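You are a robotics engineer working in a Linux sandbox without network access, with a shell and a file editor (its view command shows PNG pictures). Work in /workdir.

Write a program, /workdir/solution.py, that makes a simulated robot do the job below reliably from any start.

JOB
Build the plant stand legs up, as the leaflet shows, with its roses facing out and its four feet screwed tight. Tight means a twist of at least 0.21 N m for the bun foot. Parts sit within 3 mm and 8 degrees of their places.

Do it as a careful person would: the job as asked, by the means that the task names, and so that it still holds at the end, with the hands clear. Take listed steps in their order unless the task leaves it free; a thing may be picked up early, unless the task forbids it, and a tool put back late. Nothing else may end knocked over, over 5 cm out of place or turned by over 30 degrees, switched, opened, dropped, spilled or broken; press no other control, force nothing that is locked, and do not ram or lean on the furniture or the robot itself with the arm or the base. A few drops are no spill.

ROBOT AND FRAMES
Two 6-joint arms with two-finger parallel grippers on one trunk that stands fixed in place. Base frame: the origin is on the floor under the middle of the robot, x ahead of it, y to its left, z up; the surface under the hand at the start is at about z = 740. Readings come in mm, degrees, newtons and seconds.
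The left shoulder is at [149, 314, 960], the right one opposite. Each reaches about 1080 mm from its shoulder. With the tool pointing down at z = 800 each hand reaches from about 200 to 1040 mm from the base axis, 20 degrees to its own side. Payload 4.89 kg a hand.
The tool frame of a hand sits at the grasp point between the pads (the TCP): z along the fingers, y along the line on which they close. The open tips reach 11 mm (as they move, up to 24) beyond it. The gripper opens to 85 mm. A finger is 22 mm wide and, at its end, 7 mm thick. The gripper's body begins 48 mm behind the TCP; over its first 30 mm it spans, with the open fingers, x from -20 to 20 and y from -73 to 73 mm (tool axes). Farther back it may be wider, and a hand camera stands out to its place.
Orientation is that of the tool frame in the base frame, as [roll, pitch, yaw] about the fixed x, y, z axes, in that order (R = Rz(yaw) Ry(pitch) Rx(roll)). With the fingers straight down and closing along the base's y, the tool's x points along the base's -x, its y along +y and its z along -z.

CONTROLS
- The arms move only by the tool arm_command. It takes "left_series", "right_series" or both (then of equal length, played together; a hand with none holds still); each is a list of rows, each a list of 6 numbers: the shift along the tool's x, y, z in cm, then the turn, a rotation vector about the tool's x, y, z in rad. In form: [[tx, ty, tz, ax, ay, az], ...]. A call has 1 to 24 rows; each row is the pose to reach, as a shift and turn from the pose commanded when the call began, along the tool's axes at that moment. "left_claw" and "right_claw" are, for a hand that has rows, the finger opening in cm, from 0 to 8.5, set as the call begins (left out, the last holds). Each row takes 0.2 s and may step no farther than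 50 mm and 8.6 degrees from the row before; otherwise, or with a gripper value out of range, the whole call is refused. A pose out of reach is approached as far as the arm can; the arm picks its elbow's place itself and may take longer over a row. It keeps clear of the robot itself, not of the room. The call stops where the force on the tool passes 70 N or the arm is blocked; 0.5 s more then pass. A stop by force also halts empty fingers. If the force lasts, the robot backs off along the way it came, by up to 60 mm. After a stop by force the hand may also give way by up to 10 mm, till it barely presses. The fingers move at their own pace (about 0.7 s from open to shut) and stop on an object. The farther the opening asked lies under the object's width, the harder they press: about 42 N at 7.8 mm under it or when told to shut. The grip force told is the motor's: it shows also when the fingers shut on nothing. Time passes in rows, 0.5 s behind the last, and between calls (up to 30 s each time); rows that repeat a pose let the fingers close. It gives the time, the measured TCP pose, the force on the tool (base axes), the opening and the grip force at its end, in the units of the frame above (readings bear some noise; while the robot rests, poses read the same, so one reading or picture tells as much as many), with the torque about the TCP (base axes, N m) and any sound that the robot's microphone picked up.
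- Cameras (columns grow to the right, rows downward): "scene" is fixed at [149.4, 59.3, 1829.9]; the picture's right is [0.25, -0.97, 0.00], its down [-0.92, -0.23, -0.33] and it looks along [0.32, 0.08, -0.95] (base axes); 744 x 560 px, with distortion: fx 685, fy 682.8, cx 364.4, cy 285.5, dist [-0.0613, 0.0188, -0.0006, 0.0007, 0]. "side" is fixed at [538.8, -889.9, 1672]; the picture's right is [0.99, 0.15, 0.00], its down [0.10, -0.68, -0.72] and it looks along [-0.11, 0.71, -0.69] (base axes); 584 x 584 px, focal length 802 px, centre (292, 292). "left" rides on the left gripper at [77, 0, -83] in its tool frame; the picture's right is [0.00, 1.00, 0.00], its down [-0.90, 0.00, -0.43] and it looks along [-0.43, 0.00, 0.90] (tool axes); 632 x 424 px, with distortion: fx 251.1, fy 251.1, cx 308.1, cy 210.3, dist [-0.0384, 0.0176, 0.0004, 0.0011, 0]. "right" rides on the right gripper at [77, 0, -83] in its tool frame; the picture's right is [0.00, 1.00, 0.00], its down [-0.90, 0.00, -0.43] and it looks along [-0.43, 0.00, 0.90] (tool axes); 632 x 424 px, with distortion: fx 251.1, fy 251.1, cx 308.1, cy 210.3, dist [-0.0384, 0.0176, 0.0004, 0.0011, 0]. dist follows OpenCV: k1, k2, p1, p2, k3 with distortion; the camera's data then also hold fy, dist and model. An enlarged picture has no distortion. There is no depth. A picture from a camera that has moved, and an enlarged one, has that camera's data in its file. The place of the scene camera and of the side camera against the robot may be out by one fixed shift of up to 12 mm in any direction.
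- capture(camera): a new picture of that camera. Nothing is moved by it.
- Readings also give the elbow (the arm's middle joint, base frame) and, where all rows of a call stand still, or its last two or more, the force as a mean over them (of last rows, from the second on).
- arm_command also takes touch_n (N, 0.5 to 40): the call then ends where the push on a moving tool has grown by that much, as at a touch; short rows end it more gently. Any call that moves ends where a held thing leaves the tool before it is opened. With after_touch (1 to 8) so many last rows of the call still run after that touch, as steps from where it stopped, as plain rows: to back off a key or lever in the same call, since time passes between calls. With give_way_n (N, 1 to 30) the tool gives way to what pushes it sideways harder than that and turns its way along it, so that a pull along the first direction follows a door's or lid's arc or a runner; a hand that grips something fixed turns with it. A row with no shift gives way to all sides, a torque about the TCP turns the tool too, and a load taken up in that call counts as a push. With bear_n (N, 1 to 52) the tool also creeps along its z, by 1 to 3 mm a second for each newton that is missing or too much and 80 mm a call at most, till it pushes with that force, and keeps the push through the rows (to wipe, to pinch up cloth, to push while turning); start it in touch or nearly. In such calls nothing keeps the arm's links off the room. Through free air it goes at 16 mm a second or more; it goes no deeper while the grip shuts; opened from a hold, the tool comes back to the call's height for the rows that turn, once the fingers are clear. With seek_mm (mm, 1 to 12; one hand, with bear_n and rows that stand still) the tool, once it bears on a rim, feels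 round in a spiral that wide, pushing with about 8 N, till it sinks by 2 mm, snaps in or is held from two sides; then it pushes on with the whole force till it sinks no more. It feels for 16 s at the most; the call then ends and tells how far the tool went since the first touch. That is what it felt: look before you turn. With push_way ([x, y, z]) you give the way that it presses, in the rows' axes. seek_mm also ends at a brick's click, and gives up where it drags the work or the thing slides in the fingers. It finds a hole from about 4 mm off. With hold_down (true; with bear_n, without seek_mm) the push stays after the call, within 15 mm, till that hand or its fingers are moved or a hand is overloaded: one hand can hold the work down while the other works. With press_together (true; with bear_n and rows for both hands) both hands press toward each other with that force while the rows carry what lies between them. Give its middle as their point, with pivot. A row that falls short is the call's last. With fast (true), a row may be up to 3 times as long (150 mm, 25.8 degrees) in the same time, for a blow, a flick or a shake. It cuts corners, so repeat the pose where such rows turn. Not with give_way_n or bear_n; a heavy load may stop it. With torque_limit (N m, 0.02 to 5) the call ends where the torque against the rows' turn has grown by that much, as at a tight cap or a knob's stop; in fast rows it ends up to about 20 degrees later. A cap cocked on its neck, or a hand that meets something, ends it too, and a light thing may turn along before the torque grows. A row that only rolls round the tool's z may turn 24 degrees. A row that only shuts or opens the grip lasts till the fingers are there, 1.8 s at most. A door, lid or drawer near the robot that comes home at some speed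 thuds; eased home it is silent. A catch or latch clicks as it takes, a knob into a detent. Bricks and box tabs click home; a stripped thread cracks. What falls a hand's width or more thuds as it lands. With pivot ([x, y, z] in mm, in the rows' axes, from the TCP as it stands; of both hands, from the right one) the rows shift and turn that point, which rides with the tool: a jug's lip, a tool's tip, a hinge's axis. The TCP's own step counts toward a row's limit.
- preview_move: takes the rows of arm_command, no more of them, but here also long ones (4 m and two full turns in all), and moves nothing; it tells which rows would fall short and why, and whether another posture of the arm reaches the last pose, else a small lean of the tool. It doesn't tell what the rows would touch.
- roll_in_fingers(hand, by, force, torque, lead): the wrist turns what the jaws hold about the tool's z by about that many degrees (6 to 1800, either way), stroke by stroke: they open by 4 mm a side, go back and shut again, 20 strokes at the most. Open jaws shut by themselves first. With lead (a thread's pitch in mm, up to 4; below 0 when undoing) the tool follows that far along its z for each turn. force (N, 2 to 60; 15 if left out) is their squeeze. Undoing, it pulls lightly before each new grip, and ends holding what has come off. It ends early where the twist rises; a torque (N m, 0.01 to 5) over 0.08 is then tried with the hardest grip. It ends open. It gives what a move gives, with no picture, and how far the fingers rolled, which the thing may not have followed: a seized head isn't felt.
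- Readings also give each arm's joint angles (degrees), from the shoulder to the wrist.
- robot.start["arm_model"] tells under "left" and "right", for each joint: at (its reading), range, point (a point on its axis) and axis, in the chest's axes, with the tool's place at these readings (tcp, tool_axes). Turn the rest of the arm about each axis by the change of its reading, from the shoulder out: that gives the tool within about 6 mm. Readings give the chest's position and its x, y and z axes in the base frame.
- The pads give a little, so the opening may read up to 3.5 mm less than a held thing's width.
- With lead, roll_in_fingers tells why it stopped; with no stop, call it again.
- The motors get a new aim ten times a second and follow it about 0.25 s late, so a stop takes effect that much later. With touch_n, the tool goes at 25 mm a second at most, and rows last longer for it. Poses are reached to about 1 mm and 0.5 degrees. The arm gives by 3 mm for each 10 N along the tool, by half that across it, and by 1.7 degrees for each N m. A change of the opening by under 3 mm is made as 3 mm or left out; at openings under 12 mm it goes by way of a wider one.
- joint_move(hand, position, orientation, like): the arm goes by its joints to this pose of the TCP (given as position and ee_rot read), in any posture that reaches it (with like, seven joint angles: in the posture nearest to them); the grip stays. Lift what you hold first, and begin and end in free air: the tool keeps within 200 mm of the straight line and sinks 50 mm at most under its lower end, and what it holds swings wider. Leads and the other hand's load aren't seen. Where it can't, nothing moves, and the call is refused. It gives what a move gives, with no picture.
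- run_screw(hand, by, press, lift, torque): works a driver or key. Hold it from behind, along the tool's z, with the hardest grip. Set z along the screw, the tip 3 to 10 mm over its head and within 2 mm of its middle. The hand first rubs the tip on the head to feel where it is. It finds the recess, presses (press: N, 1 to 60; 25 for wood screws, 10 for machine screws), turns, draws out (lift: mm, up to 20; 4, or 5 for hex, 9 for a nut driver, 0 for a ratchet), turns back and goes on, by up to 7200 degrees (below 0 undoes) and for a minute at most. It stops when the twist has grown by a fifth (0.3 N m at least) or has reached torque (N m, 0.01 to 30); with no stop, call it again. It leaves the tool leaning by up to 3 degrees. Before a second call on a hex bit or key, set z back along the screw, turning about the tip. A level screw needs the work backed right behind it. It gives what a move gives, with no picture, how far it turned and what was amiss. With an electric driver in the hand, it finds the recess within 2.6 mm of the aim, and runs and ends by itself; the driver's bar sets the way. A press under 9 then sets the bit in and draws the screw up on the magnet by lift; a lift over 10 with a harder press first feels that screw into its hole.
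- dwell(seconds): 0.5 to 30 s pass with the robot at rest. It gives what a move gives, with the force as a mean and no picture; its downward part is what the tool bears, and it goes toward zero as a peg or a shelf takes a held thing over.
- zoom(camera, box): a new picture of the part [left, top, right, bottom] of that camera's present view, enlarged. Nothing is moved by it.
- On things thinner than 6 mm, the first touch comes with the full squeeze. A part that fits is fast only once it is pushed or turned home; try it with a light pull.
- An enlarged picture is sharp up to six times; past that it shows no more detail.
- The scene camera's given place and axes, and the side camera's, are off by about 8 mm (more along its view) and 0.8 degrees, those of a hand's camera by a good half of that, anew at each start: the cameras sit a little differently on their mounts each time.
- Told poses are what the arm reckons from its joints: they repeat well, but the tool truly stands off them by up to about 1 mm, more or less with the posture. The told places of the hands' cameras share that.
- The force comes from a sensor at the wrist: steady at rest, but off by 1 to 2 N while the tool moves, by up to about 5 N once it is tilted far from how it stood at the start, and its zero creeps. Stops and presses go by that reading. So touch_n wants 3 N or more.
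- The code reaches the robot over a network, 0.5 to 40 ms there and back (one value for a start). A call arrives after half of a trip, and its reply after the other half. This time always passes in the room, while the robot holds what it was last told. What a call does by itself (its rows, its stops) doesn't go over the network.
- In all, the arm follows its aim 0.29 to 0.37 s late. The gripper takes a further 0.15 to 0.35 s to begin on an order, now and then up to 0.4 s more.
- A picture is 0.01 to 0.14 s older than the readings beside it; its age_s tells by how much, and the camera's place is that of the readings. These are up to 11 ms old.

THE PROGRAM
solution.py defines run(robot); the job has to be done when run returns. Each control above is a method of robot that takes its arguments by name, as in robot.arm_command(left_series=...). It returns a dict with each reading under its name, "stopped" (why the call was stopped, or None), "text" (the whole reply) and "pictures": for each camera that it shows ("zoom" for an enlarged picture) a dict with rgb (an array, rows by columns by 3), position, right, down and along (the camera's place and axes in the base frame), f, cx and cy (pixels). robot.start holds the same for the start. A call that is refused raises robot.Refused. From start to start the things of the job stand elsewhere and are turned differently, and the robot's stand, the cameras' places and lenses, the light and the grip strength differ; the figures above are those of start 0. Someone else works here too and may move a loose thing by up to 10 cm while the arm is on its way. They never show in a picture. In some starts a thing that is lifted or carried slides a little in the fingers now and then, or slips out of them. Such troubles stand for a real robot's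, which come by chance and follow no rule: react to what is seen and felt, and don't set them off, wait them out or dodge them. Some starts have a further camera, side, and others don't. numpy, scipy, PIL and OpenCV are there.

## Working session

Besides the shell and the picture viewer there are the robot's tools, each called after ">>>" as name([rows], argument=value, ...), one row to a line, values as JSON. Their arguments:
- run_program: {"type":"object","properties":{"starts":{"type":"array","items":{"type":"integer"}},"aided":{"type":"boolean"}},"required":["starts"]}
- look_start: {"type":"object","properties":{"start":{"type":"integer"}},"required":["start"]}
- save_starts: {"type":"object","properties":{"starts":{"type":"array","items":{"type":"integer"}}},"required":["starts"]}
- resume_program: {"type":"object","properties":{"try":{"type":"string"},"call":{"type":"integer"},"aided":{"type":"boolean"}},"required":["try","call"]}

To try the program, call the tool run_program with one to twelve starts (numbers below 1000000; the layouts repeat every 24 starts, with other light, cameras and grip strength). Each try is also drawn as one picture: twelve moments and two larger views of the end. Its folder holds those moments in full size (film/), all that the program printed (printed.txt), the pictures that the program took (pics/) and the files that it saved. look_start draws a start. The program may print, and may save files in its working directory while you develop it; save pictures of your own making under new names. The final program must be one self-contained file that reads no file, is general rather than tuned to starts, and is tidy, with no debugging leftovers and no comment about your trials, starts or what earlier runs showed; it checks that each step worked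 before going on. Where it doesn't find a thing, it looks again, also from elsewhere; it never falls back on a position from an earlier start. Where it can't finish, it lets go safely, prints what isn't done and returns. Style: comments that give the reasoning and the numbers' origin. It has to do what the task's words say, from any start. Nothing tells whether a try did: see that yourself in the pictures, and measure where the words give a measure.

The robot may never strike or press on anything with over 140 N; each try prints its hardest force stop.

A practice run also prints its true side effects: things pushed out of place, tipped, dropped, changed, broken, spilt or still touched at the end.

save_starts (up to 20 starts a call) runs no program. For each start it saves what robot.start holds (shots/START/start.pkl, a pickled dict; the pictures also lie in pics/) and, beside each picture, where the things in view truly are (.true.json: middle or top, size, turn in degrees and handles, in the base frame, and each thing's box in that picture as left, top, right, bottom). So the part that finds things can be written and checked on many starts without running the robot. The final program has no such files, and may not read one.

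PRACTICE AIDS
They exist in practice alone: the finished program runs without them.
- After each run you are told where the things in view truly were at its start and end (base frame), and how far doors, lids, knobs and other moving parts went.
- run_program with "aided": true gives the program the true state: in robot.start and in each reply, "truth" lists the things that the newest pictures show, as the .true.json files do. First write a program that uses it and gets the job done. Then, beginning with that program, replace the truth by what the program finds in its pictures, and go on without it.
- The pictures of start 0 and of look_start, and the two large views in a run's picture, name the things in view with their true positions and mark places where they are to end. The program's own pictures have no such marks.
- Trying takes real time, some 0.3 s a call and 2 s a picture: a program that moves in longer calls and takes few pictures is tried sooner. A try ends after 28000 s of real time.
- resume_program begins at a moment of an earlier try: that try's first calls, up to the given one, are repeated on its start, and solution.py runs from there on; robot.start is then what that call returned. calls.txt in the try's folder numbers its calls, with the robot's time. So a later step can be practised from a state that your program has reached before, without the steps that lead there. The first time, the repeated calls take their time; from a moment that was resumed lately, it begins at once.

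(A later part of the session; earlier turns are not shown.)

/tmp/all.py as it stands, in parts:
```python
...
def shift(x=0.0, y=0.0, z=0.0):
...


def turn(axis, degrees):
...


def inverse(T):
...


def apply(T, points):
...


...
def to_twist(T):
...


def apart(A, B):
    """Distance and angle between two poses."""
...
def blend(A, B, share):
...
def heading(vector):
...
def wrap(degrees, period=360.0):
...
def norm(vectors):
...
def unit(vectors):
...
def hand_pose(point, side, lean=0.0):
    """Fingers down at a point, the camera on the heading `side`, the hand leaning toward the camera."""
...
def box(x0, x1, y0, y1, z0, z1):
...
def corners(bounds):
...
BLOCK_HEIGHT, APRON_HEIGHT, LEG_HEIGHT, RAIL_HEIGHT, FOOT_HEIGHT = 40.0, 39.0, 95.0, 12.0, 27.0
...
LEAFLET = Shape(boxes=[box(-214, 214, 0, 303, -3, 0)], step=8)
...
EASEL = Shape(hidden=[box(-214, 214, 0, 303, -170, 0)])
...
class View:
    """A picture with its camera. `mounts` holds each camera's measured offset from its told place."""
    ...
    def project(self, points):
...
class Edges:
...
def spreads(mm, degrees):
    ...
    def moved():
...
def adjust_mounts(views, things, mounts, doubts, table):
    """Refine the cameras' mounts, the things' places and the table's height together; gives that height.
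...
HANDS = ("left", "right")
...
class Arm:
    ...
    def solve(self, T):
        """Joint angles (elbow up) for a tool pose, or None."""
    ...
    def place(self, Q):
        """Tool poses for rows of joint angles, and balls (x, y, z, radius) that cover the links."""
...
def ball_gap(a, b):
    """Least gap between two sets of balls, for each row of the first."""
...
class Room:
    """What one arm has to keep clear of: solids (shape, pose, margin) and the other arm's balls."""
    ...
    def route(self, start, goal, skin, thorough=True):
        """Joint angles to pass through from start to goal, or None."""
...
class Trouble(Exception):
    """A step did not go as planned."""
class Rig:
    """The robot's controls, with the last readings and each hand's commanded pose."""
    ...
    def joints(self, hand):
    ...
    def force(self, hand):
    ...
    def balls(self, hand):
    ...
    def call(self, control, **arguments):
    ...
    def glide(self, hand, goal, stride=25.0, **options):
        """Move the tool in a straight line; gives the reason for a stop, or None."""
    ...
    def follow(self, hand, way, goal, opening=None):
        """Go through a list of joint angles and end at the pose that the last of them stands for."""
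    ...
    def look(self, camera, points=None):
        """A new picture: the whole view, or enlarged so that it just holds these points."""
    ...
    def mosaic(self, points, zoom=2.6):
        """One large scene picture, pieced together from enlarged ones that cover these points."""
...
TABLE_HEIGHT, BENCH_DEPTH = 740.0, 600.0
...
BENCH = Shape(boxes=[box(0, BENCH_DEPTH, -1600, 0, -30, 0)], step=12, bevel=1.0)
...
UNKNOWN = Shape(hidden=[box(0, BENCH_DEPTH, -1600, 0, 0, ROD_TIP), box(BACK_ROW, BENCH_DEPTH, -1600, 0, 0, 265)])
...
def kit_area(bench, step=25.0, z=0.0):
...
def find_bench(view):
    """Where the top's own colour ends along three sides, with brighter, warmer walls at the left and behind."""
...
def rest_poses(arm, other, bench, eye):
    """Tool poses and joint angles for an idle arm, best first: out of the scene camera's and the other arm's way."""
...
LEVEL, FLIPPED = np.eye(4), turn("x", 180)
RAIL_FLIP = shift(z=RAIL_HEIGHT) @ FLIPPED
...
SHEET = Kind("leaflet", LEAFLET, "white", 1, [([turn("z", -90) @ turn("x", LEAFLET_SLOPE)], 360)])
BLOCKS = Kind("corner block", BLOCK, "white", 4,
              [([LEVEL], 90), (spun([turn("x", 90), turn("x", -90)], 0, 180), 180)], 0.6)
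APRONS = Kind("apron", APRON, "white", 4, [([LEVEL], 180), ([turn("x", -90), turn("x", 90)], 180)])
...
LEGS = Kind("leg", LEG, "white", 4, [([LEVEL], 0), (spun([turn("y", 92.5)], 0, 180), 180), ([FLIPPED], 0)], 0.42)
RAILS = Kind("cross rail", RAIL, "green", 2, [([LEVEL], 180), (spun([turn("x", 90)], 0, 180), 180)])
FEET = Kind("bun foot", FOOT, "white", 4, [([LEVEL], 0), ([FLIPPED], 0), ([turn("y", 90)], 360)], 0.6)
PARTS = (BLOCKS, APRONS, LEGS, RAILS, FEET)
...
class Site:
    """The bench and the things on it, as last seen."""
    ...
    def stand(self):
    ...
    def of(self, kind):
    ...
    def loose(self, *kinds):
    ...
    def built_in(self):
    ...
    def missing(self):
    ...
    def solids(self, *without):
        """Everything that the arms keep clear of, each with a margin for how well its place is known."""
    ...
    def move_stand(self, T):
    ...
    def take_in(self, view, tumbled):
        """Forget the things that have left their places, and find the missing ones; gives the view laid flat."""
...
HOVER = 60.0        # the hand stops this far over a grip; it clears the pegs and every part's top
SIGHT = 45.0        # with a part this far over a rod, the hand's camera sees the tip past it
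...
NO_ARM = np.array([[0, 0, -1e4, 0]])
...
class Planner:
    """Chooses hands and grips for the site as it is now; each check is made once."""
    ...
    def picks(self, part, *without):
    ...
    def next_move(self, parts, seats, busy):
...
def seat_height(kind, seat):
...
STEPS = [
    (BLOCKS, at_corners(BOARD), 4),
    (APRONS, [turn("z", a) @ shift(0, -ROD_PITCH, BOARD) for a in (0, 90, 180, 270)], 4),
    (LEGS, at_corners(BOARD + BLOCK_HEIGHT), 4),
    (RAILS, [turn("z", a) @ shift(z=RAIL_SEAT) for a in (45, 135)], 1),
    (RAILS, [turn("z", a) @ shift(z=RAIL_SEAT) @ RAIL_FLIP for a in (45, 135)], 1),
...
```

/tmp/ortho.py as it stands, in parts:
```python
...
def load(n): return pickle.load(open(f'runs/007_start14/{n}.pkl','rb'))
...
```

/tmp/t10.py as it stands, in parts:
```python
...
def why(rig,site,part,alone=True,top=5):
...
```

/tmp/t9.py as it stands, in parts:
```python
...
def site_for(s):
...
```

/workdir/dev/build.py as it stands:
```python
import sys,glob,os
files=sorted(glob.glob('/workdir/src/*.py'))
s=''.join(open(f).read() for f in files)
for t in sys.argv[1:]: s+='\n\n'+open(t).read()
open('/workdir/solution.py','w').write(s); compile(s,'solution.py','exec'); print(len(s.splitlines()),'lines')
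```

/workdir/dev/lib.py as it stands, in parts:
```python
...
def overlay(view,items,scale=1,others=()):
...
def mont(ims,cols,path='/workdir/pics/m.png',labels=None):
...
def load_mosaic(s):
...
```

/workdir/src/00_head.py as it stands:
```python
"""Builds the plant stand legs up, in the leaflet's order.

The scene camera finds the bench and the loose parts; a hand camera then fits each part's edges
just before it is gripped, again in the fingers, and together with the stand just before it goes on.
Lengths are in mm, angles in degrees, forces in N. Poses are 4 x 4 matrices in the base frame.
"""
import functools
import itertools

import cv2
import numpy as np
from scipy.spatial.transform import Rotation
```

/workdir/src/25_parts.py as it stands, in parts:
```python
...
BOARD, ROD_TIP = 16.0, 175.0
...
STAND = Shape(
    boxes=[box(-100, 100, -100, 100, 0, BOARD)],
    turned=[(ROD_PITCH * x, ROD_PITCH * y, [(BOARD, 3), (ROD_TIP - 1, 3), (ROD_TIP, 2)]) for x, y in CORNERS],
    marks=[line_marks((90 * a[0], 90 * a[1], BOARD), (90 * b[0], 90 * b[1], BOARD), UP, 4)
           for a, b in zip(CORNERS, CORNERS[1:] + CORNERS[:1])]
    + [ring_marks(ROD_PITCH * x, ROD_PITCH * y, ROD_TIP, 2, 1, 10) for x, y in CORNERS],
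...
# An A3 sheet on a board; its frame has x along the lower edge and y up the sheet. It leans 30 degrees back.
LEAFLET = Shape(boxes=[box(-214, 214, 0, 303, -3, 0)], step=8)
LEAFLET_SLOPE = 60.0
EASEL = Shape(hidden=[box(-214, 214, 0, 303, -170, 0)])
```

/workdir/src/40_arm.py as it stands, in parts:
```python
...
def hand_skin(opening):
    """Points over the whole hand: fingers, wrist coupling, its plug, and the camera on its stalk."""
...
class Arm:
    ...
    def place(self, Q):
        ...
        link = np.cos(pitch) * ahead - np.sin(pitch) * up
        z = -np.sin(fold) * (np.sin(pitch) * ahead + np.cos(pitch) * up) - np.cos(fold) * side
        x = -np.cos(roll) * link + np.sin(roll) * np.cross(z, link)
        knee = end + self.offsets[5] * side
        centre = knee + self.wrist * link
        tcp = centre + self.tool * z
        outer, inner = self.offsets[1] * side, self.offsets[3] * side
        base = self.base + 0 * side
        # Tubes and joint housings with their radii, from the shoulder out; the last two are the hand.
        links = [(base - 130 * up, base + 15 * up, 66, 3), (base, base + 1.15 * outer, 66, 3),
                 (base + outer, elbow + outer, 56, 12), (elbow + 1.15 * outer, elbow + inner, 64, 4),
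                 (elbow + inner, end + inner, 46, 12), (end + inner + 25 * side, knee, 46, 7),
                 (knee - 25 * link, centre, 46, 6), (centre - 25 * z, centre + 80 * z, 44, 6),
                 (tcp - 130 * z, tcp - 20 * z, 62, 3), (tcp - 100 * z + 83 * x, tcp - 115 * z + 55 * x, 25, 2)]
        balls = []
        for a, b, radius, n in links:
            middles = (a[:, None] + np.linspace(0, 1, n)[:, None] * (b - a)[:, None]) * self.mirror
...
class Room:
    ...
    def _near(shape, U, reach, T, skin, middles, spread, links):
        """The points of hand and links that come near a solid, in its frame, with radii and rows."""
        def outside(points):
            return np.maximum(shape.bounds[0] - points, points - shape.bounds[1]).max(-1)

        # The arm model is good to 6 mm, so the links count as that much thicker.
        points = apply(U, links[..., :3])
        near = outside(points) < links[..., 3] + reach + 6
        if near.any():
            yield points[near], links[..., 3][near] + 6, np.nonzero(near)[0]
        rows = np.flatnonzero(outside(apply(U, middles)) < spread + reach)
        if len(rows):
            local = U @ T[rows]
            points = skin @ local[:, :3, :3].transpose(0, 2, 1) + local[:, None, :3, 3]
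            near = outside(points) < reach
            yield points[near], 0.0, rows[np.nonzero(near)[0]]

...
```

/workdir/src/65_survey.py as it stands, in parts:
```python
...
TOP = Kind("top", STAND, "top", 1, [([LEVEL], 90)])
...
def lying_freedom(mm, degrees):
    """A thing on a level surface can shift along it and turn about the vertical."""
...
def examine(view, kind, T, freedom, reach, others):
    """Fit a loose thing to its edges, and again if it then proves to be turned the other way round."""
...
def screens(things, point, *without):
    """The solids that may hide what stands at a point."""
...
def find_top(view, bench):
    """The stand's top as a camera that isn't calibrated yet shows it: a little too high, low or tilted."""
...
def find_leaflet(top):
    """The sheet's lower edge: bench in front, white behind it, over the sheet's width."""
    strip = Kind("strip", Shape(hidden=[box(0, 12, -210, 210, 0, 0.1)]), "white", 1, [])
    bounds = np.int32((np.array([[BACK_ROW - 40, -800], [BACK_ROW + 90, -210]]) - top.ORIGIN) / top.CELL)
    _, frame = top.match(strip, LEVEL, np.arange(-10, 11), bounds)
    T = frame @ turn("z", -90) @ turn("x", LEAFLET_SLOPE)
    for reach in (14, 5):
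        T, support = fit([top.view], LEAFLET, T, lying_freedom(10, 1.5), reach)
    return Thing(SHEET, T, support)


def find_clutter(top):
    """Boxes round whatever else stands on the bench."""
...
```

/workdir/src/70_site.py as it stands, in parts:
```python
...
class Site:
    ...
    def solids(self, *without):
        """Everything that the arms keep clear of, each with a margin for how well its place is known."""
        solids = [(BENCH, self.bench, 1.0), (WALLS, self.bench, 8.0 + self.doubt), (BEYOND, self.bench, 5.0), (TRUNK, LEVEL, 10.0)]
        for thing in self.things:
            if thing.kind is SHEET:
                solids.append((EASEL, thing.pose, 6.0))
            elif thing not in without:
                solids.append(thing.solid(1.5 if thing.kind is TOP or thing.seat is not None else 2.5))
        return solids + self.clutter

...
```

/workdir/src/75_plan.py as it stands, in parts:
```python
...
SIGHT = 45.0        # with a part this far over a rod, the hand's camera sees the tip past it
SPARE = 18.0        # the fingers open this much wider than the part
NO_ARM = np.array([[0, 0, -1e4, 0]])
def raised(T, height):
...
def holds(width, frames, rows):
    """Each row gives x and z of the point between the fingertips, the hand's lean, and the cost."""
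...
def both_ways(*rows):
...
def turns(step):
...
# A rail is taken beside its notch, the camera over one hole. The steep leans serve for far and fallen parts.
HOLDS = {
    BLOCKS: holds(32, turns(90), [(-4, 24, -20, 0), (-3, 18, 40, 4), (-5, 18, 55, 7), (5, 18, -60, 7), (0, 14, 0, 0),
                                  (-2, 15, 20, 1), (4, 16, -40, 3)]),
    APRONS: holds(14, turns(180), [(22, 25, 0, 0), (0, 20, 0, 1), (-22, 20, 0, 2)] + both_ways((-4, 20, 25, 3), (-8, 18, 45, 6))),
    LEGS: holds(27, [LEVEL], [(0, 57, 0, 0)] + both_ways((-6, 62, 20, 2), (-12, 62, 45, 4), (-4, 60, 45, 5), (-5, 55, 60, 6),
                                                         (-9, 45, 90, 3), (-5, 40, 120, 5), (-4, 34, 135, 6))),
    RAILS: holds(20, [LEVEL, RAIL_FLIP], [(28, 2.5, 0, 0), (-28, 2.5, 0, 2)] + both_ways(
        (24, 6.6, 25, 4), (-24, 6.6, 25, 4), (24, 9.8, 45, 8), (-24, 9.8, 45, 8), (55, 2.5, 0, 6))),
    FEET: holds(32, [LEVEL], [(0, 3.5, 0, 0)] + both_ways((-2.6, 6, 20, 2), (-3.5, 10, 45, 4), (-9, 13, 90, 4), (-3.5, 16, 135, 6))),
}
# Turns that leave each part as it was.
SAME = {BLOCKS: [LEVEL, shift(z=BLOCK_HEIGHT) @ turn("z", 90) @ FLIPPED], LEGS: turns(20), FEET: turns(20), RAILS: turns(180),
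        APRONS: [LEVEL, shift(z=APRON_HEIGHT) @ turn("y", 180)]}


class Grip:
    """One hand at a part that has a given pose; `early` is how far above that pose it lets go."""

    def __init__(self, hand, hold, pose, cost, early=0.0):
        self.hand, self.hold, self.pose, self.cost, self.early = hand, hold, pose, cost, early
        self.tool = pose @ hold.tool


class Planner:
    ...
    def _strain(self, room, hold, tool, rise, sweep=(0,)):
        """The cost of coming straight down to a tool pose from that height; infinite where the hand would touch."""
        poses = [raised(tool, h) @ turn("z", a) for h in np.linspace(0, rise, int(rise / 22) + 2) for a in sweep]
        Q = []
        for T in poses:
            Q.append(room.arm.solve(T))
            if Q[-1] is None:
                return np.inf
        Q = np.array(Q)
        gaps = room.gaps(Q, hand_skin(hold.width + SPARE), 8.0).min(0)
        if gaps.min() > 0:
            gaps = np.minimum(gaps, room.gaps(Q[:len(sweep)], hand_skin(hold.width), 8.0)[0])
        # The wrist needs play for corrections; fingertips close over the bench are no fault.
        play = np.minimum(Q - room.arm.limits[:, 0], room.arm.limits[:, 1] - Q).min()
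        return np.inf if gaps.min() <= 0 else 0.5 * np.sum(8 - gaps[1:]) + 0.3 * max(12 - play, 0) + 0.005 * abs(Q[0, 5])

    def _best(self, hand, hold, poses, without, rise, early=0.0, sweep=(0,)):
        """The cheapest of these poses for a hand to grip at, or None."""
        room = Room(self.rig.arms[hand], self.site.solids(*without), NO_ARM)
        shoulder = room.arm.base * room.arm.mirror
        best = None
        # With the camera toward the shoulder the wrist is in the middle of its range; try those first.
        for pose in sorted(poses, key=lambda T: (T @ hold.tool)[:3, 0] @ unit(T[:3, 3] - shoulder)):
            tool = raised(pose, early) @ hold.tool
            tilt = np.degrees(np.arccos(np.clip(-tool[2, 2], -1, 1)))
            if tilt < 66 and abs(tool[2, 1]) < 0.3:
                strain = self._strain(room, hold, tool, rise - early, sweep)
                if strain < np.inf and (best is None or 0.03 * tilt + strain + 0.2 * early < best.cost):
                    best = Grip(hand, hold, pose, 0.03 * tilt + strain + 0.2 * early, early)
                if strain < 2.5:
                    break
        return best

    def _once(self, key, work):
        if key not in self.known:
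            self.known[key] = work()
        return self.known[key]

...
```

```bash
cd /workdir && python3 - <<'E'
p='/workdir/src/75_plan.py'; s=open(p).read()
a=s.index('HOLDS = {'); b=s.index('class Grip:')
s=s[:a]+'''HOLDS = {
    BLOCKS: holds(32, turns(90), [(-4, 24, -20, 0), (-3, 18, 40, 4), (-5, 18, 55, 7), (5, 18, -60, 7), (0, 14, 0, 1),
                                  (-2, 15, 20, 2), (4, 16, -40, 3), (4, 24, -70, 9)] + both_ways((5, 27, 30, 8), (5, 26, 45, 9))),
    APRONS: holds(14, turns(180), [(22, 25, 0, 0), (0, 20, 0, 1), (-22, 20, 0, 2)] + both_ways(
        (-4, 20, 25, 3), (-8, 18, 45, 6), (42, 20, 0, 7), (38, 20, 25, 8), (35, 18, 45, 9), (35, 22, 62, 10))),
    LEGS: holds(27, [LEVEL], [(0, 57, 0, 0)] + both_ways((-6, 62, 20, 2), (-9, 62, 32, 3), (-12, 62, 45, 4), (-9, 66, 75, 9), *(
        (x, z + dz, lean, cost + abs(dz) / 7) for dz in (0, -20, 20) for x, z, lean, cost in
        ((-4, 58, 45, 5), (-6, 52, 60, 6), (-9, 45, 90, 3), (-6, 40, 120, 5), (-4, 34, 135, 6))))),
    RAILS: holds(20, [LEVEL, RAIL_FLIP], [(28, 2.5, 0, 0), (-28, 2.5, 0, 2)] + both_ways(
        (24, 6.6, 25, 4), (-24, 6.6, 25, 4), (24, 9.8, 45, 8), (-24, 9.8, 45, 8), (55, 2.5, 0, 6), (55, 6.6, 25, 10))),
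    FEET: holds(32, [LEVEL], [(0, 3.5, 0, 0)] + both_ways(
        (-2.6, 6, 20, 2), (-3.5, 8.3, 32, 3), (-4.5, 10.3, 45, 4), (-5, 12, 57, 6), (-5, 13, 66, 8), (-9, 13, 90, 4), (-4.5, 16, 135, 6))),
}
# Turns that leave each part as it was.
SAME = {BLOCKS: [LEVEL, shift(z=BLOCK_HEIGHT) @ turn("z", 90) @ FLIPPED], LEGS: turns(12), FEET: turns(12), RAILS: turns(180),
        APRONS: [LEVEL, shift(z=APRON_HEIGHT) @ turn("y", 180)]}


'''+s[b:]
a=s.index('        best = None\n        # With the camera'); b=s.index('    def _once')
s=s[:a]+'''        grips = []
        # With the camera toward the shoulder the wrist is in the middle of its range; try those first.
        for pose in sorted(poses, key=lambda T: (T @ hold.tool)[:3, 0] @ unit(T[:3, 3] - shoulder)):
            tool = raised(pose, early) @ hold.tool
            tilt = np.degrees(np.arccos(np.clip(-tool[2, 2], -1, 1)))
            strain = self._strain(room, hold, tool, rise - early, sweep) if tilt < 77 and abs(tool[2, 1]) < 0.3 else np.inf
            if strain < np.inf:
                grips.append(Grip(hand, hold, pose, 0.03 * tilt + strain + 0.2 * early, early))
                if strain < 1.5 * len(grips):
                    break
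        return min(grips, key=lambda g: g.cost, default=None)

'''+s[b:]
s=s.replace('''        gaps = room.gaps(Q, hand_skin(hold.width + SPARE), 8.0).min(0)
        if gaps.min() > 0:
            gaps = np.minimum(gaps, room.gaps(Q[:len(sweep)], hand_skin(hold.width), 8.0)[0])
''','''        gaps = room.gaps(Q[:1], hand_skin(hold.width), 8.0)[0]
        if gaps.min() > 0:
            gaps = np.minimum(gaps, room.gaps(Q, hand_skin(hold.width + SPARE), 8.0).min(0))
''')
s=s.replace('SPARE = 18.0 ','SPARE = 16.0 ')
open(p,'w').write(s)
p='/workdir/src/40_arm.py'; s=open(p).read()
s=s.replace('''        # The arm model is good to 6 mm, so the links count as that much thicker.
        points = apply(U, links[..., :3])
        near = outside(points) < links[..., 3] + reach + 6
        if near.any():
            yield points[near], links[..., 3][near] + 6, np.nonzero(near)[0]
''','''        points = apply(U, links[..., :3])
        near = outside(points) < links[..., 3] + reach
        if near.any():
            yield points[near], links[..., 3][near], np.nonzero(near)[0]
''').replace("# Tubes and joint housings with their radii, from the shoulder out; the last two are the hand.","# Tubes and joint housings from the shoulder out, the radii 6 mm up for the model's error; then the hand.")
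open(p,'w').write(s)
p='/workdir/src/70_site.py'; s=open(p).read()
s=s.replace('8.0 + self.doubt','5.0 + self.doubt').replace('(EASEL, thing.pose, 6.0)','(EASEL, thing.pose, 4.0)')
open(p,'w').write(s)
E
python3 - <<'E'
import pickle; st=pickle.load(open('/workdir/shots/0/start.pkl','rb')); print(st['arm_model']['left']['range'])
E
(python3 /tmp/t9.py 0 1 4 5 6 > /tmp/a.txt &  python3 /tmp/t9.py 8 10 17 19 21 23 > /tmp/b.txt; wait); cat /tmp/a.txt /tmp/b.txt | sed -E 's/ [A-Z][lr]-?(0|20|180)\([0-3],[0-9]+(e14)?\)/./g'
```

```text
[[-170.0, 170.0], [-95.0, 112.0], [0.0, 0.0], [2.0, 164.0], [-66.0, 273.0], [-170.0, 170.0], [-175.0, 175.0]]
0 {} 5... Bl-30(5,5e14)....... Ll-45(2,2).... *Fl32(1,1) 2s. FAIL bun foot [array([ 420., -152.,   13.])] T=17
1 {} 5 Bl40(1,1).......... Lr32(5,5)..... *Fr20(4,1). T=13
4 {} 4....... Ar25(1,9e21).. Ll45(1,2) FAIL leg [array([ 436., -184.,   14.])].. *Fl-20(1,1) 3s. *Fl32(1,1) 2s. *Fl-20(1,1). *Fl-32(3,1). T=18
5 {} 5.......... Ll45(1,2).... *Fl32(1,1) 3s. *Fl20(1,1). *Fl20(1,1). T=20
6 {} 4... FAIL corner block [array([ 467., -126.,   20.])]...... Ll45(2,1) *Ll120(1,1) 5s Ll60(1,2)... *Fl20(1,1) 2s. *Fl32(1,1). *Fl20(1,1). T=21
8 {} 4.. *Ll32(1,1) 2s Bl-40(2,6e14) *Ll20(1,1) *Bl-20(5,1) 3s.... FAIL apron [array([ 427., -660.,   19.])]... Ll45(1,2)... *Fl32(1,1) 2s. *Fl20(1,1). *Fl45(3,1). T=23
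10 {} 4.. *Br0(0,0) 3s. *Lr20(1,1) *Br20(4,1)........ Lr32(2,5)... *Fr20(4,1). *Fr20(1,1). FAIL bun foot [array([ 488., -165.,   13.])] T=19
17 {} 4. Bl-20(4,4) Bl-30(3,5e14) FAIL corner block [array([429., -68.,  20.])]........... *Fl32(1,1) 3s. *Fl32(1,1) 2s. *Fl32(2,1). T=17
19 {} 4.. Bl-20(5,4) *Bl45(3,2) 2s.... *Ar0(0,1) 2s........ *Fl-32(1,1) 4s. *Fl20(1,1) 2s. *Fl32(1,1). T=21
21 {} 4. 2s.. *Bl0(2,0) 3s........ Ll-45(2,1).. *Fl20(3,1) 4s. *Fl20(1,1) 3s. *Fl32(1,1) 3s. *Fl-20(1,1). T=29
23 {} 4... Bl-20(6,4)....... *Ll120(1,1) 6s Ll45(2,1).... *Fl32(1,1). FAIL bun foot [array([ 467., -168.,   13.])] T=20
```

```bash
cd /workdir && cat > /tmp/t11.py <<'E'
import sys; sys.path.insert(0,'/workdir/dev'); sys.path.insert(0,'/tmp')
from t10 import *
for s,c in ((0,(420,-152)),(4,(436,-184)),(6,(467,-126)),(8,(427,-660)),(10,(488,-165)),(17,(429,-68)),(23,(467,-168))):
    rig,site=site_for(s); part=min(site.loose(*PARTS),key=lambda p:norm(apply(inverse(site.bench),p.middle)[:2]-c))
    print(s,part.kind.name,c,'picks',len(Planner(rig,site).picks(part)),'sheet',apply(inverse(site.bench),site.of(SHEET)[0].pose[:3,3]).round(),round(site.of(SHEET)[0].support,2),end=' '); why(rig,site,part,top=2)
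ims=[]
for s in (0,8):
    rig,site=site_for(s); m=load_mosaic(s)[2]; m.mounts=rig.mounts; T=site.of(SHEET)[0].pose
    uv=m.project(apply(T,corners(box(-330,330,-90,303,0,0)))); ims.append(overlay(m,[(LEAFLET,T)],.8).crop(tuple((.8*np.r_[np.maximum(uv.min(0),0),uv.max(0)]).astype(int))))
mont(ims,2)
E
python3 /tmp/t11.py
```

```text
0 bun foot (420, -152) picks 0 sheet [ 396. -416.   -0.] 0.72 315 reachable
    ('left', 32, -168, {'EASEL': -1})
    ('left', 45, -168, {'PEG_BOARD': -2})
4 leg (436, -184) picks 0 sheet [ 393. -436.   -0.] 0.65 49 reachable
    ('left', 27, 177, {'WALLS': 1, 'EASEL': -1})
    ('left', 27, 177, {'WALLS': 1, 'EASEL': -1})
6 corner block (467, -126) picks 0 sheet [ 397. -425.    0.] 0.72 15 reachable
    ('left', 20, -158, {'WALLS': -1, 'EASEL': -2})
    ('left', 30, -157, {'EASEL': -3})
8 apron (427, -660) picks 0 sheet [ 379. -414.   -0.] 0.83 21 reachable
    ('left', 25, 172, {'STAND': 0, 'EASEL': -4})
    ('right', 25, 172, {'EASEL': -4})
10 bun foot (488, -165) picks 0 sheet [ 386. -439.    0.] 0.58 24 reachable
    ('right', 45, -156, {'STAND': -17, 'EASEL': -33, 'PEG_BOARD': 2})
    ('right', 45, -156, {'STAND': -17, 'EASEL': -33})
17 corner block (429, -68) picks 0 sheet [ 397. -421.   -0.] 0.62 24 reachable
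    ('left', 60, -148, {'WALLS': -2})
    ('left', 55, -148, {'WALLS': -7, 'PEG_BOARD': -7})
23 bun foot (467, -168) picks 0 sheet [ 394. -417.   -0.] 0.56 205 reachable
    ('left', 0, 18, {'EASEL': -7})
    ('left', 57, 168, {'BENCH': -6, 'WALLS': -14, 'EASEL': -11, 'PEG_BOARD': -7})
```

View /workdir/pics/m.png

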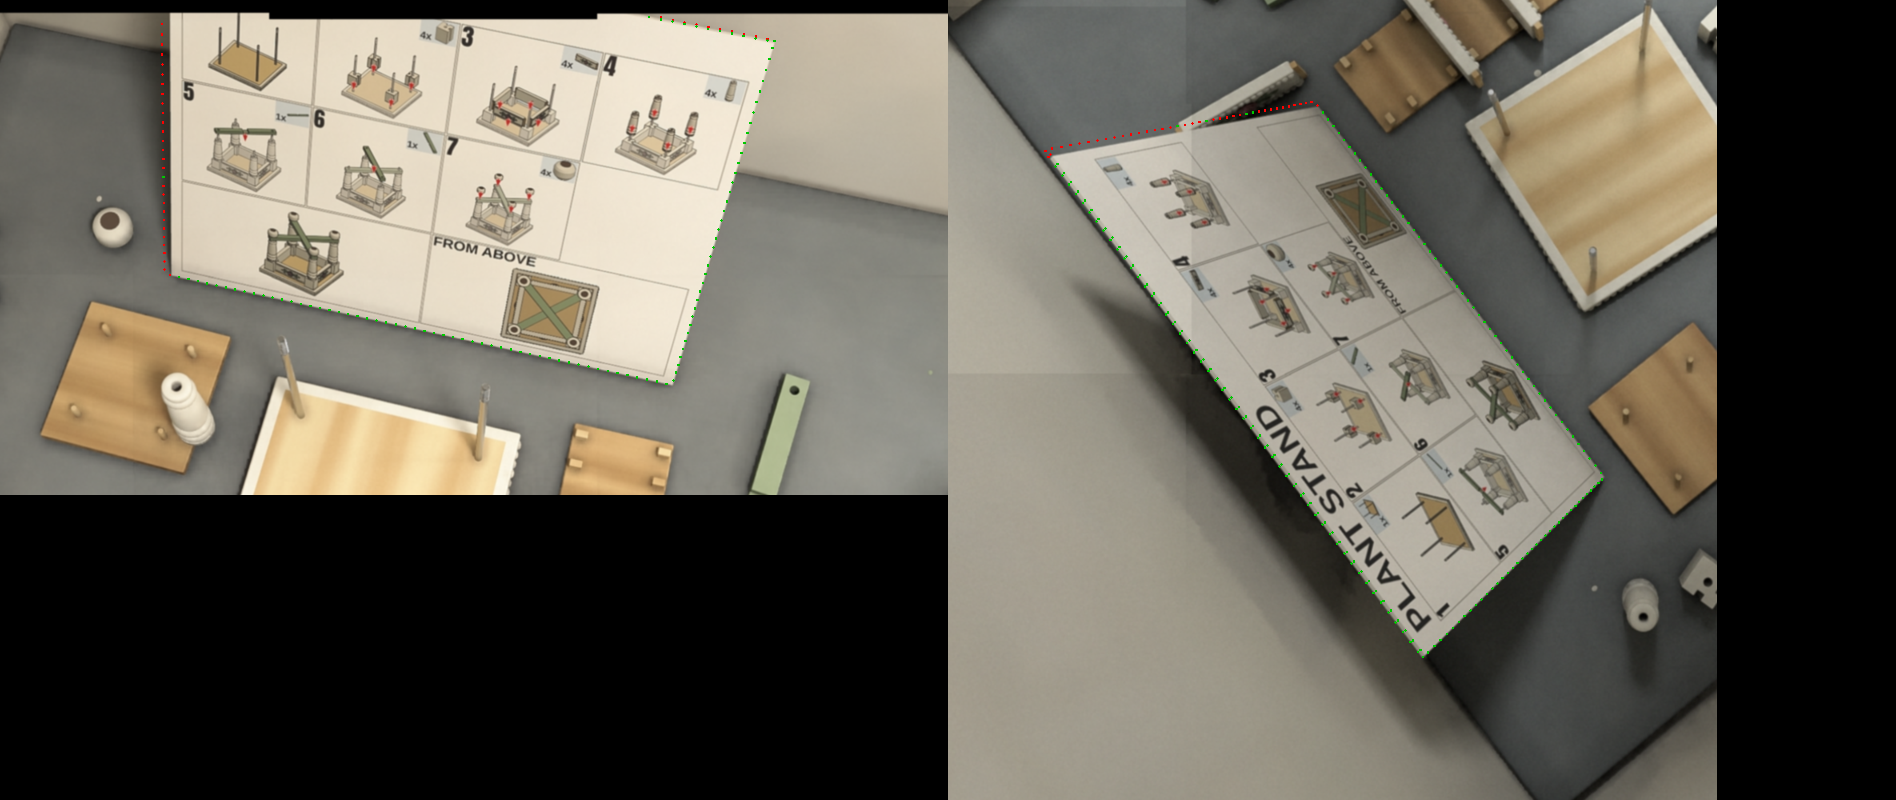

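```bash
cd /workdir && python3 - <<'E'
p='/workdir/src/25_parts.py'; s=open(p).read()
s=s.replace('box(-214, 214, 0, 303, -3, 0)','box(-210.5, 210.5, 0, 301, -3, 0)').replace('box(-214, 214, 0, 303, -170, 0)','box(-210.5, 210.5, 0, 301, -170, 0)')
open(p,'w').write(s)
p='/workdir/src/65_survey.py'; s=open(p).read()
s=s.replace('''    for reach in (14, 5):
        T, support = fit([top.view], LEAFLET, T, lying_freedom(10, 1.5), reach)
''','''    # Wipe out the printed lines, which would pass for the sheet's edges.
    plain = copy.copy(top.view)
    plain.rgb = cv2.morphologyEx(plain.rgb, cv2.MORPH_CLOSE, np.ones((9, 9), np.uint8))
    for reach in (14, 5):
        T, support = fit([plain], LEAFLET, T, lying_freedom(10, 1.5), reach)
''')
open(p,'w').write(s)
p='/workdir/src/00_head.py'; s=open(p).read()
s=s.replace('import functools\n','import copy\nimport functools\n')
open(p,'w').write(s)
E
cat > src/80_crew.py <<'E'


# ---------------------------------------------------------------- getting about and looking

def other_hand(hand):
    return HANDS[hand == "left"]


class Crew:
    """Moves the two arms round the site and keeps the picture of it up to date."""

    def __init__(self, robot):
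        self.rig = Rig(robot)
        self.site = Site(find_bench(self.rig.lenses["scene"]))
        eye, arms = self.rig.lenses["scene"].eye, self.rig.arms
        self.rests = {hand: rest_poses(arms[hand], arms[other_hand(hand)], self.site.bench, eye) for hand in HANDS}
        self.parked = {hand: False for hand in HANDS}
        # What each hand holds: the part and its pose in the tool's frame.
        self.held = {}

    def _room(self, hand, other_arm):
        return Room(self.rig.arms[hand], self.site.solids(*(part for part, _ in self.held.values())), other_arm)

    def _skin(self, hand, opening):
        skin = hand_skin(round(max(opening or 0, self.rig.opening(hand)) / 4) * 4)
        if hand in self.held:
            part, grip = self.held[hand]
            skin = np.vstack([skin, apply(grip, part.kind.skin)])
        return skin

    def park(self, hand, keep_off=NO_ARM):
        """Take an arm to its best resting pose that is clear of these balls."""
        room, skin = self._room(hand, self.rig.balls(other_hand(hand))), self._skin(hand, None)
        arm = self.rig.arms[hand]
        free = ((T, q) for T, q in self.rests[hand]
                if ball_gap(arm.place(q)[1][:, 6:], keep_off)[0] > 40 and room.gaps(q[None], skin).min() >= 12)
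        free = list(itertools.islice(free, 12))
        for thorough, (T, q) in itertools.chain(((False, rest) for rest in free), ((True, rest) for rest in free[:2])):
            way = room.route(self.rig.joints(hand), q, skin, thorough)
            if way:
                if apart(T, self.rig.pose(hand))[0] > 5:
                    self.rig.follow(hand, way, T)
                self.parked[hand] = True
                return
        raise Trouble(f"the {hand} arm finds no way to a resting pose")

    def travel(self, hand, goal, opening=None, below=0.0):
        """Take a hand to a pose; the other arm makes way, also for a descent by `below` from there."""
        other, arm, skin = other_hand(hand), self.rig.arms[hand], self._skin(hand, opening)
        if not self.parked[other]:
            self.park(other)
        q, lowest = arm.solve(goal), arm.solve(raised(goal, -below))
        way = q is not None and self._room(hand, NO_ARM).route(self.rig.joints(hand), q, skin)
        if not way:
            raise Trouble(f"the {hand} arm finds no way")
        marks = way + [lowest] * (lowest is not None)
        swept = arm.place(np.vstack([np.linspace(a, b, 7) for a, b in zip(marks, marks[1:])]))[1][:, 6:].reshape(-1, 4)
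        if ball_gap(self.rig.balls(other)[None], swept)[0] < 30:
            self.park(other, swept)
        self.parked[hand] = False
        self.rig.follow(hand, way, goal, opening)

    def viewpoints(self, hand, point, distances, leans):
        """Tool poses, free and in reach, from which the hand's camera looks at a point."""
        room, skin = self._room(hand, NO_ARM), hand_skin(85)
        poses = []
        for distance, lean, side in itertools.product(distances, leans, range(0, 360, 30)):
            T = hand_pose((0, 0, 0), side, lean)
            T = shift(*point - apply(T @ self.rig.seats[hand], [0, 0, distance])) @ T
            q = room.arm.solve(T)
            if q is not None and abs(q[5]) < 130 and room.gaps(q[None], skin).min() > 15:
                poses.append(T)
        return poses

    def _views_of_stand(self, hand):
        """Up to four pictures of the stand from sides as different as the arm can manage."""
        middle = self.site.stand.pose[:3, 3] + [0, 0, 60]
        poses = self.viewpoints(hand, middle, (330,), (-15, 0, 20))
        if len(poses) < 6:
            poses += self.viewpoints(hand, middle, (330, 420, 520), (10, 30))
        chosen = sorted(poses, key=lambda T: apart(T, self.rig.pose(hand))[1])[:1]
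        while len(chosen) < min(4, len(poses)):
            chosen.append(max(poses, key=lambda T: min(apart(T, U)[1] + apart(T, U)[0] / 20 for U in chosen)))
        views = []
        for T in sorted(chosen, key=lambda T: self.rig.arms[hand].solve(T)[5]):
            self.travel(hand, T, 85)
            views.append(self.rig.look(hand, apply(self.site.stand.pose, corners(STAND.bounds + [[-35], [35]]))))
        return views

    def calibrate(self):
        """Find the top, and with it how the three cameras truly sit."""
        rig, site = self.rig, self.site
        for hand in HANDS[::-1]:
            self.park(hand)
        whole = rig.look("scene")
        site.bench = find_bench(whole)
        site.clutter = [(UNKNOWN, site.bench, 10.0)]
        site.things = [find_top(whole, site.bench)]
        if site.stand.support < TOP.least:
            raise Trouble("the stand's top is not to be seen")
        scene = rig.look("scene", apply(site.stand.pose, corners(STAND.bounds + [[-20], [20]])))
        seen = {scene: fit([scene], STAND, site.stand.pose, spreads([8] * 3, [0.8] * 3), 3)[0]}
        for hand in HANDS:
            for view in self._views_of_stand(hand):
                T = site.stand.pose
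                for reach in (32, 8, 3):
                    T, support = fit([view], STAND, T, spreads([15, 15, 6], [0.5, 0.5, 1.5]), reach)
                if support > TOP.least:
                    seen[view] = T
        if len(seen) < 3:
            raise Trouble("the hands' cameras don't find the stand's top")
        # Start from one common pose of the top; what each view disagrees by goes over into its camera's mount.
        T = list(seen.values())[1]
        things = [[STAND, shift(*T[:2, 3], TABLE_HEIGHT) @ turn("z", heading(T[:3, 0]))]]
        for view, T in seen.items():
            view.slack = inverse(view.pose) @ things[0][1] @ inverse(T) @ view.pose
        doubts = {view.camera: spreads([12] * 3, [0.8] * 3) if view is scene else spreads([4] * 3, [0.5] * 3) for view in seen}
        height = adjust_mounts(list(seen), things, rig.mounts, doubts, TABLE_HEIGHT)
        site.stand.pose = things[0][1]
        bench = raised(find_bench(whole), height - TABLE_HEIGHT)
        site.bench = fit([whole], BENCH, bench, lying_freedom(3, 0.3), 4, frame=bench @ shift(300, -400))[0]
        site.doubt = 0.0

    def find_stand_again(self, view):
        """Follow the stand if it has been moved."""
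        site = self.site
        before = site.stand.pose
        for start in (lambda: before, lambda: find_top(view, site.bench).pose):
            T = start()
            yaw = heading(before[:3, 0])
            site.move_stand(shift(*T[:2, 3], before[2, 3]) @ turn("z", yaw + wrap(heading(T[:3, 0]) - yaw, 90)))
            T, support = fit([view], STAND, site.stand.pose, lying_freedom(5, 3), 8, site.screens(site.stand))
            if support > TOP.least:
                site.move_stand(T)
                return
        site.move_stand(before)

    def survey(self, tumbled):
        """Look over the bench from above, and with the hands' cameras where something is still missing."""
        site = self.site
        for hand in HANDS:
            self.park(hand)
        view = self.rig.mosaic(np.vstack([kit_area(site.bench), kit_area(site.bench, z=100)]))
        self.find_stand_again(view)
        top = site.take_in(view, tumbled)
        site.seen, site.clutter = top.seen, find_clutter(top)
E
cat > src/85_work.py <<'E'


# ---------------------------------------------------------------- handling the parts

class Builder(Crew):
    """Takes the parts from the bench to their seats."""

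    def move(self, hand, goal, stride=25.0, **options):
        stopped = self.rig.glide(hand, goal, stride, **options)
        if stopped:
            raise Trouble(f"the {hand} hand stopped: {stopped}")

    def line_up(self, hand, goal, within=0.25):
        """Bring the tool to a pose from above more exactly than one move does; gives the aim's offset."""
        offset = np.eye(4)
        for attempt in range(4):
            if attempt:
                # The joints stick by up to a millimetre, so a small correction needs a fresh run-up.
                self.move(hand, raised(goal, 7) @ offset)
            self.move(hand, goal @ offset, 12.0)
            miss = inverse(self.rig.pose(hand)) @ goal
            distance, angle = apart(LEVEL, miss)
            if distance + angle < within + 0.1:
                break
            offset = offset @ blend(LEVEL, miss, 0.8)
        return offset

    def pick(self, part, grip):
        """Look at a part from close by, grip it and lift it."""
        rig, hand, hold = self.rig, grip.hand, grip.hold
        self.travel(hand, raised(grip.tool, HOVER), hold.width + SPARE, HOVER)
        view = rig.look(hand, apply(part.pose, corners(part.shape.bounds + [[-25], [25]])))
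        seen = examine(view, part.kind, part.pose, spreads([3, 3, 0.3], [0.2, 0.2, 3]), 6, self.site.screens(part))
        if seen.support < part.kind.least:
            self.site.things.remove(part)
            raise Trouble(f"the {part.kind.name} is no longer where it was")
        before, part.pose = part.pose, seen.pose
        if norm(apply(before, part.shape.middle) - part.middle) > 5 or apart(before, part.pose)[1] > 8:
            return False
        tool = part.pose @ inverse(before) @ grip.tool
        self.move(hand, raised(tool, HOVER))
        self.move(hand, tool, 5.0, touch_n=7)
        # The fingers draw the part into their middle and square with their pads.
        miss = inverse(rig.pose(hand)) @ tool
        opening = rig.grip(hand, 0)
        if abs(opening + 1 - hold.width) > 5:
            rig.grip(hand, hold.width + SPARE)
            raise Trouble(f"the fingers shut to {opening:.0f} mm on the {part.kind.name}")
        self.held[hand] = part, shift(miss[0, 3], 0, miss[2, 3]) @ inverse(hold.tool)
        self.move(hand, raised(tool, 24), 8.0)
        self.move(hand, raised(tool, HOVER), 18.0)
        return True

    def tool_for(self, hand, pose):
        return pose @ inverse(self.held[hand][1])

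    def sight_held(self, hand, view):
        """Measure how the part sits in the fingers; between the pads it can only slide and turn."""
        part, grip = self.held[hand]
        for mm, degrees, reach in ((1.0, 1.5, 2.5), (6.0, 10.0, 12.0)):
            T, support = fit([view], part.shape, view.tool @ grip, spreads([mm, 0.4, mm], [0.4, degrees, 0.4]), reach,
                             frame=view.tool @ shift(z=12))
            if support > part.kind.least:
                self.held[hand] = part, inverse(view.tool) @ T
                part.pose = T
                return
        raise Trouble(f"the {part.kind.name} is not to be seen between the fingers")

    def sight_stand(self, hand, view):
        site = self.site
        T, support = fit([view], STAND, site.stand.pose, lying_freedom(2, 0.7), 4, site.screens(site.stand))
        if support < TOP.least:
            raise Trouble("the stand is no longer where it was")
        site.move_stand(T)

    def let_go(self, hand, width, rise):
        part, grip = self.held.pop(hand)
        part.pose = self.rig.pose(hand) @ grip
        self.rig.grip(hand, width + SPARE)

    def set_down(self, part, grip):
        """Put the held part on the bench."""
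        hand = grip.hand
        self.travel(hand, self.tool_for(hand, raised(grip.pose, HOVER)), below=HOVER)
        self.sight_held(hand, self.rig.look(hand))
        tool = self.tool_for(hand, grip.pose)
        self.move(hand, raised(tool, HOVER))
        self.move(hand, raised(tool, 4), 5.0, touch_n=7)
        self.rig.glide(hand, raised(tool, -2), 0.8, touch_n=3)
        self.let_go(hand, grip.hold.width, HOVER)
        part.pose = grip.pose
        self.move(hand, raised(self.rig.aim[hand], HOVER), 18.0)

    def put_on(self, part, grip, seat):
        """Thread the held part onto its rods, or into its slots, and let it down to its seat."""
        rig, site, hand, kind = self.rig, self.site, grip.hand, part.kind
        spin = inverse(site.stand.pose @ seat) @ grip.pose
        high = ROD_TIP + SIGHT - seat_height(kind, seat)
        mouth = BLOCK_HEIGHT if kind is APRONS else high - SIGHT
        self.travel(hand, self.tool_for(hand, raised(grip.pose, high)), below=high)
        for attempt in range(4):
            view = rig.look(hand)
            self.sight_held(hand, view)
            self.sight_stand(hand, view)
            tool = self.tool_for(hand, site.stand.pose @ seat @ spin)
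            self.move(hand, raised(tool, high))
            offset = self.line_up(hand, raised(tool, mouth + 4))
            stopped = rig.glide(hand, raised(tool, mouth - 8) @ offset, 1.0, touch_n=4)
            left = rig.pose(hand)[2, 3] - tool[2, 3]
            print("mouth", stopped, left - mouth, rig.force(hand))
            if not stopped or left < mouth - 4:
                break
            self.move(hand, raised(tool, high))
        else:
            raise Trouble(f"the {kind.name} doesn't go on")
        if left > grip.early + 6:
            stopped = rig.glide(hand, raised(tool, grip.early + 4) @ offset, 5.0, touch_n=10)
            print("down", stopped, rig.pose(hand)[2, 3] - tool[2, 3], rig.force(hand))
        stopped = rig.glide(hand, raised(tool, grip.early - 1.5) @ offset, 1.0, touch_n=6)
        print("seat", stopped, rig.pose(hand)[2, 3] - tool[2, 3], rig.force(hand))
        if kind is FEET:
            for _ in range(6):
                reply = rig.call("roll_in_fingers", hand=hand, by=1800, force=20, torque=0.3, lead=1.0)
                print(reply["text"][:600])
                rig.aim[hand] = rig.pose(hand)
                if reply["stopped"]:
                    break
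        self.let_go(hand, grip.hold.width, high)
        part.seat = seat
        site.move_stand(site.stand.pose)
        self.move(hand, raised(rig.aim[hand], high - grip.early - 30), 18.0)

    def build(self):
        self.calibrate()
        self.survey(False)
        site, busy = self.site, None
        for kind, seats, count in STEPS:
            while count:
                free = [seat for seat in seats if not any(
                    t.kind is kind and norm(apply(t.seat, kind.shape.hull[:1]) - apply(seat, kind.shape.hull[:1])).min() < 45
                    for t in site.built_in())]
                plan = site.loose(kind) and Planner(self.rig, site).next_move(site.loose(kind), free, busy)
                if not plan:
                    raise Trouble(f"no way to fetch a {kind.name}")
                part, pick, put, seat = plan
                busy = pick.hand
                if not self.pick(part, pick):
                    continue
                if seat is None:
                    self.set_down(part, put)
                else:
                    self.put_on(part, put, seat)
                    count -= 1
        for hand in HANDS:
            self.park(hand)


def run(robot):
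    try:
        Builder(robot).build()
    except Trouble as trouble:
        print("Not done:", trouble)
E
cat > dev/trace.py <<'E'
import time as _time, pickle as _pickle, traceback as _tb
np.set_printoptions(suppress=True,precision=2,linewidth=160)
_t0=_time.time(); _N=[0]
def _log(*a): print('%4.0f c%d'%(_time.time()-_t0,_N[0]),*a,flush=True)
_call=Rig.call
def _c(self,control,**k):
    _N[0]+=1; r=_call(self,control,**k)
    if r.get('stopped') and 'touch' not in r['stopped']: _log('STOP',r['stopped'])
    return r
Rig.call=_c
_views=[]
_vi=View.__init__
def _v(self,camera,picture,mounts): _vi(self,camera,picture,mounts); self.raw=picture
View.__init__=_v
_look=Rig.look
def _l(self,*a,**k):
    _N[0]+=1; v=_look(self,*a,**k); v.n=_N[0]; return v
Rig.look=_l
_z=Rig.mosaic
def _zz(self,*a,**k):
    z=Rig._zoom
    def cnt(s,*a): _N[0]+=1; return z(s,*a)
    Rig._zoom=cnt
    try: v=_z(self,*a,**k)
    finally: Rig._zoom=z
    v.n=_N[0]; _keep(v,'mosaic'); return v
Rig.mosaic=_zz
def _keep(v,tag,**k):
    raw={a:b for a,b in v.raw.items() if a!='rgb'}; raw['open']=np.packbits(v.open)
    _pickle.dump(dict(jpg=cv2.imencode('.png',v.raw['rgb'],[cv2.IMWRITE_PNG_COMPRESSION,1])[1],raw=raw,camera=v.camera,mounts=dict(v.mounts),tool=getattr(v,'tool',None),**k),open('v%04d_%s.pkl'%(getattr(v,'n',0),tag),'wb'))
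def _dump(b,name):
    s=b.site
    _pickle.dump(dict(bench=s.bench,things=[(t.kind.name,t.pose,t.seat,t.support) for t in s.things],clutter=[(c[0].boxes,c[1],c[2]) for c in s.clutter],seen=s.seen,mounts=b.rig.mounts,
        reading={k:v for k,v in b.rig.reading.items() if k!='pictures'},held={h:(s.things.index(p),g) for h,(p,g) in b.held.items()},parked=b.parked,n=_N[0]),open(name,'wb'))
def _wrap(cls,name,before=None,after=None):
    f=getattr(cls,name)
    def g(self,*a,**k):
        x=before(self,*a,**k) if before else None
        try: r=f(self,*a,**k)
        except Trouble as e:
            _log(name,'TROUBLE',e); raise
        if after: after(self,x,r,*a,**k)
        return r
    setattr(cls,name,g)
def _tw(T): t=to_twist(T); return np.r_[t[:3],np.degrees(t[3:])]
def _lean(h): return round(np.degrees(np.arctan2(-h.tool[2,0],-h.tool[2,2])))
_wrap(Crew,'calibrate',after=lambda s,x,r:_log('calibrated',{c:_tw(m) for c,m in s.rig.mounts.items()},'stand',s.site.stand.pose[:3,3],round(heading(s.site.stand.pose[:3,0]),2)))
_wrap(Crew,'survey',after=lambda s,x,r,*a:(_log('survey missing',{k.name:n for k,n in s.site.missing().items() if n},'clutter',len(s.site.clutter)),_dump(s,'site%04d.pkl'%_N[0])))
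_wrap(Builder,'pick',before=lambda s,p,g:(_dump(s,'site%04d.pkl'%_N[0]),_log('PICK',p.kind.name,p.middle.round(),g.hand,'lean',_lean(g.hold),'cost %.1f'%g.cost)))
_wrap(Builder,'set_down',before=lambda s,p,g:_log('set down at',g.pose[:3,3].round()))
_fit=fit
def fit(views,shape,T,*a,**k):
    r=_fit(views,shape,T,*a,**k)
    if views[0].camera!='scene':
        name=[n for n,v in globals().items() if v is shape][0]
        F=shift(*apply(T,shape.middle)); _log('   fit',name,'%.2f'%r[1],_tw(inverse(F)@r[0]@inverse(T)@F))
        _keep(views[0],name,T0=T,T=r[0],args=a[:2],others=[([n for n,v in globals().items() if v is o[0]][0],o[1],o[2]) for o in (a[2] if len(a)>2 else k.get('others',()))],frame=k.get('frame'))
    return r
_run=run
def run(robot):
    try: _run(robot)
    except Exception: print(_tb.format_exc())
    _log('end cpu %.0f'%_time.process_time())
E
python3 dev/build.py dev/trace.py
```

```text
1985 lines
```

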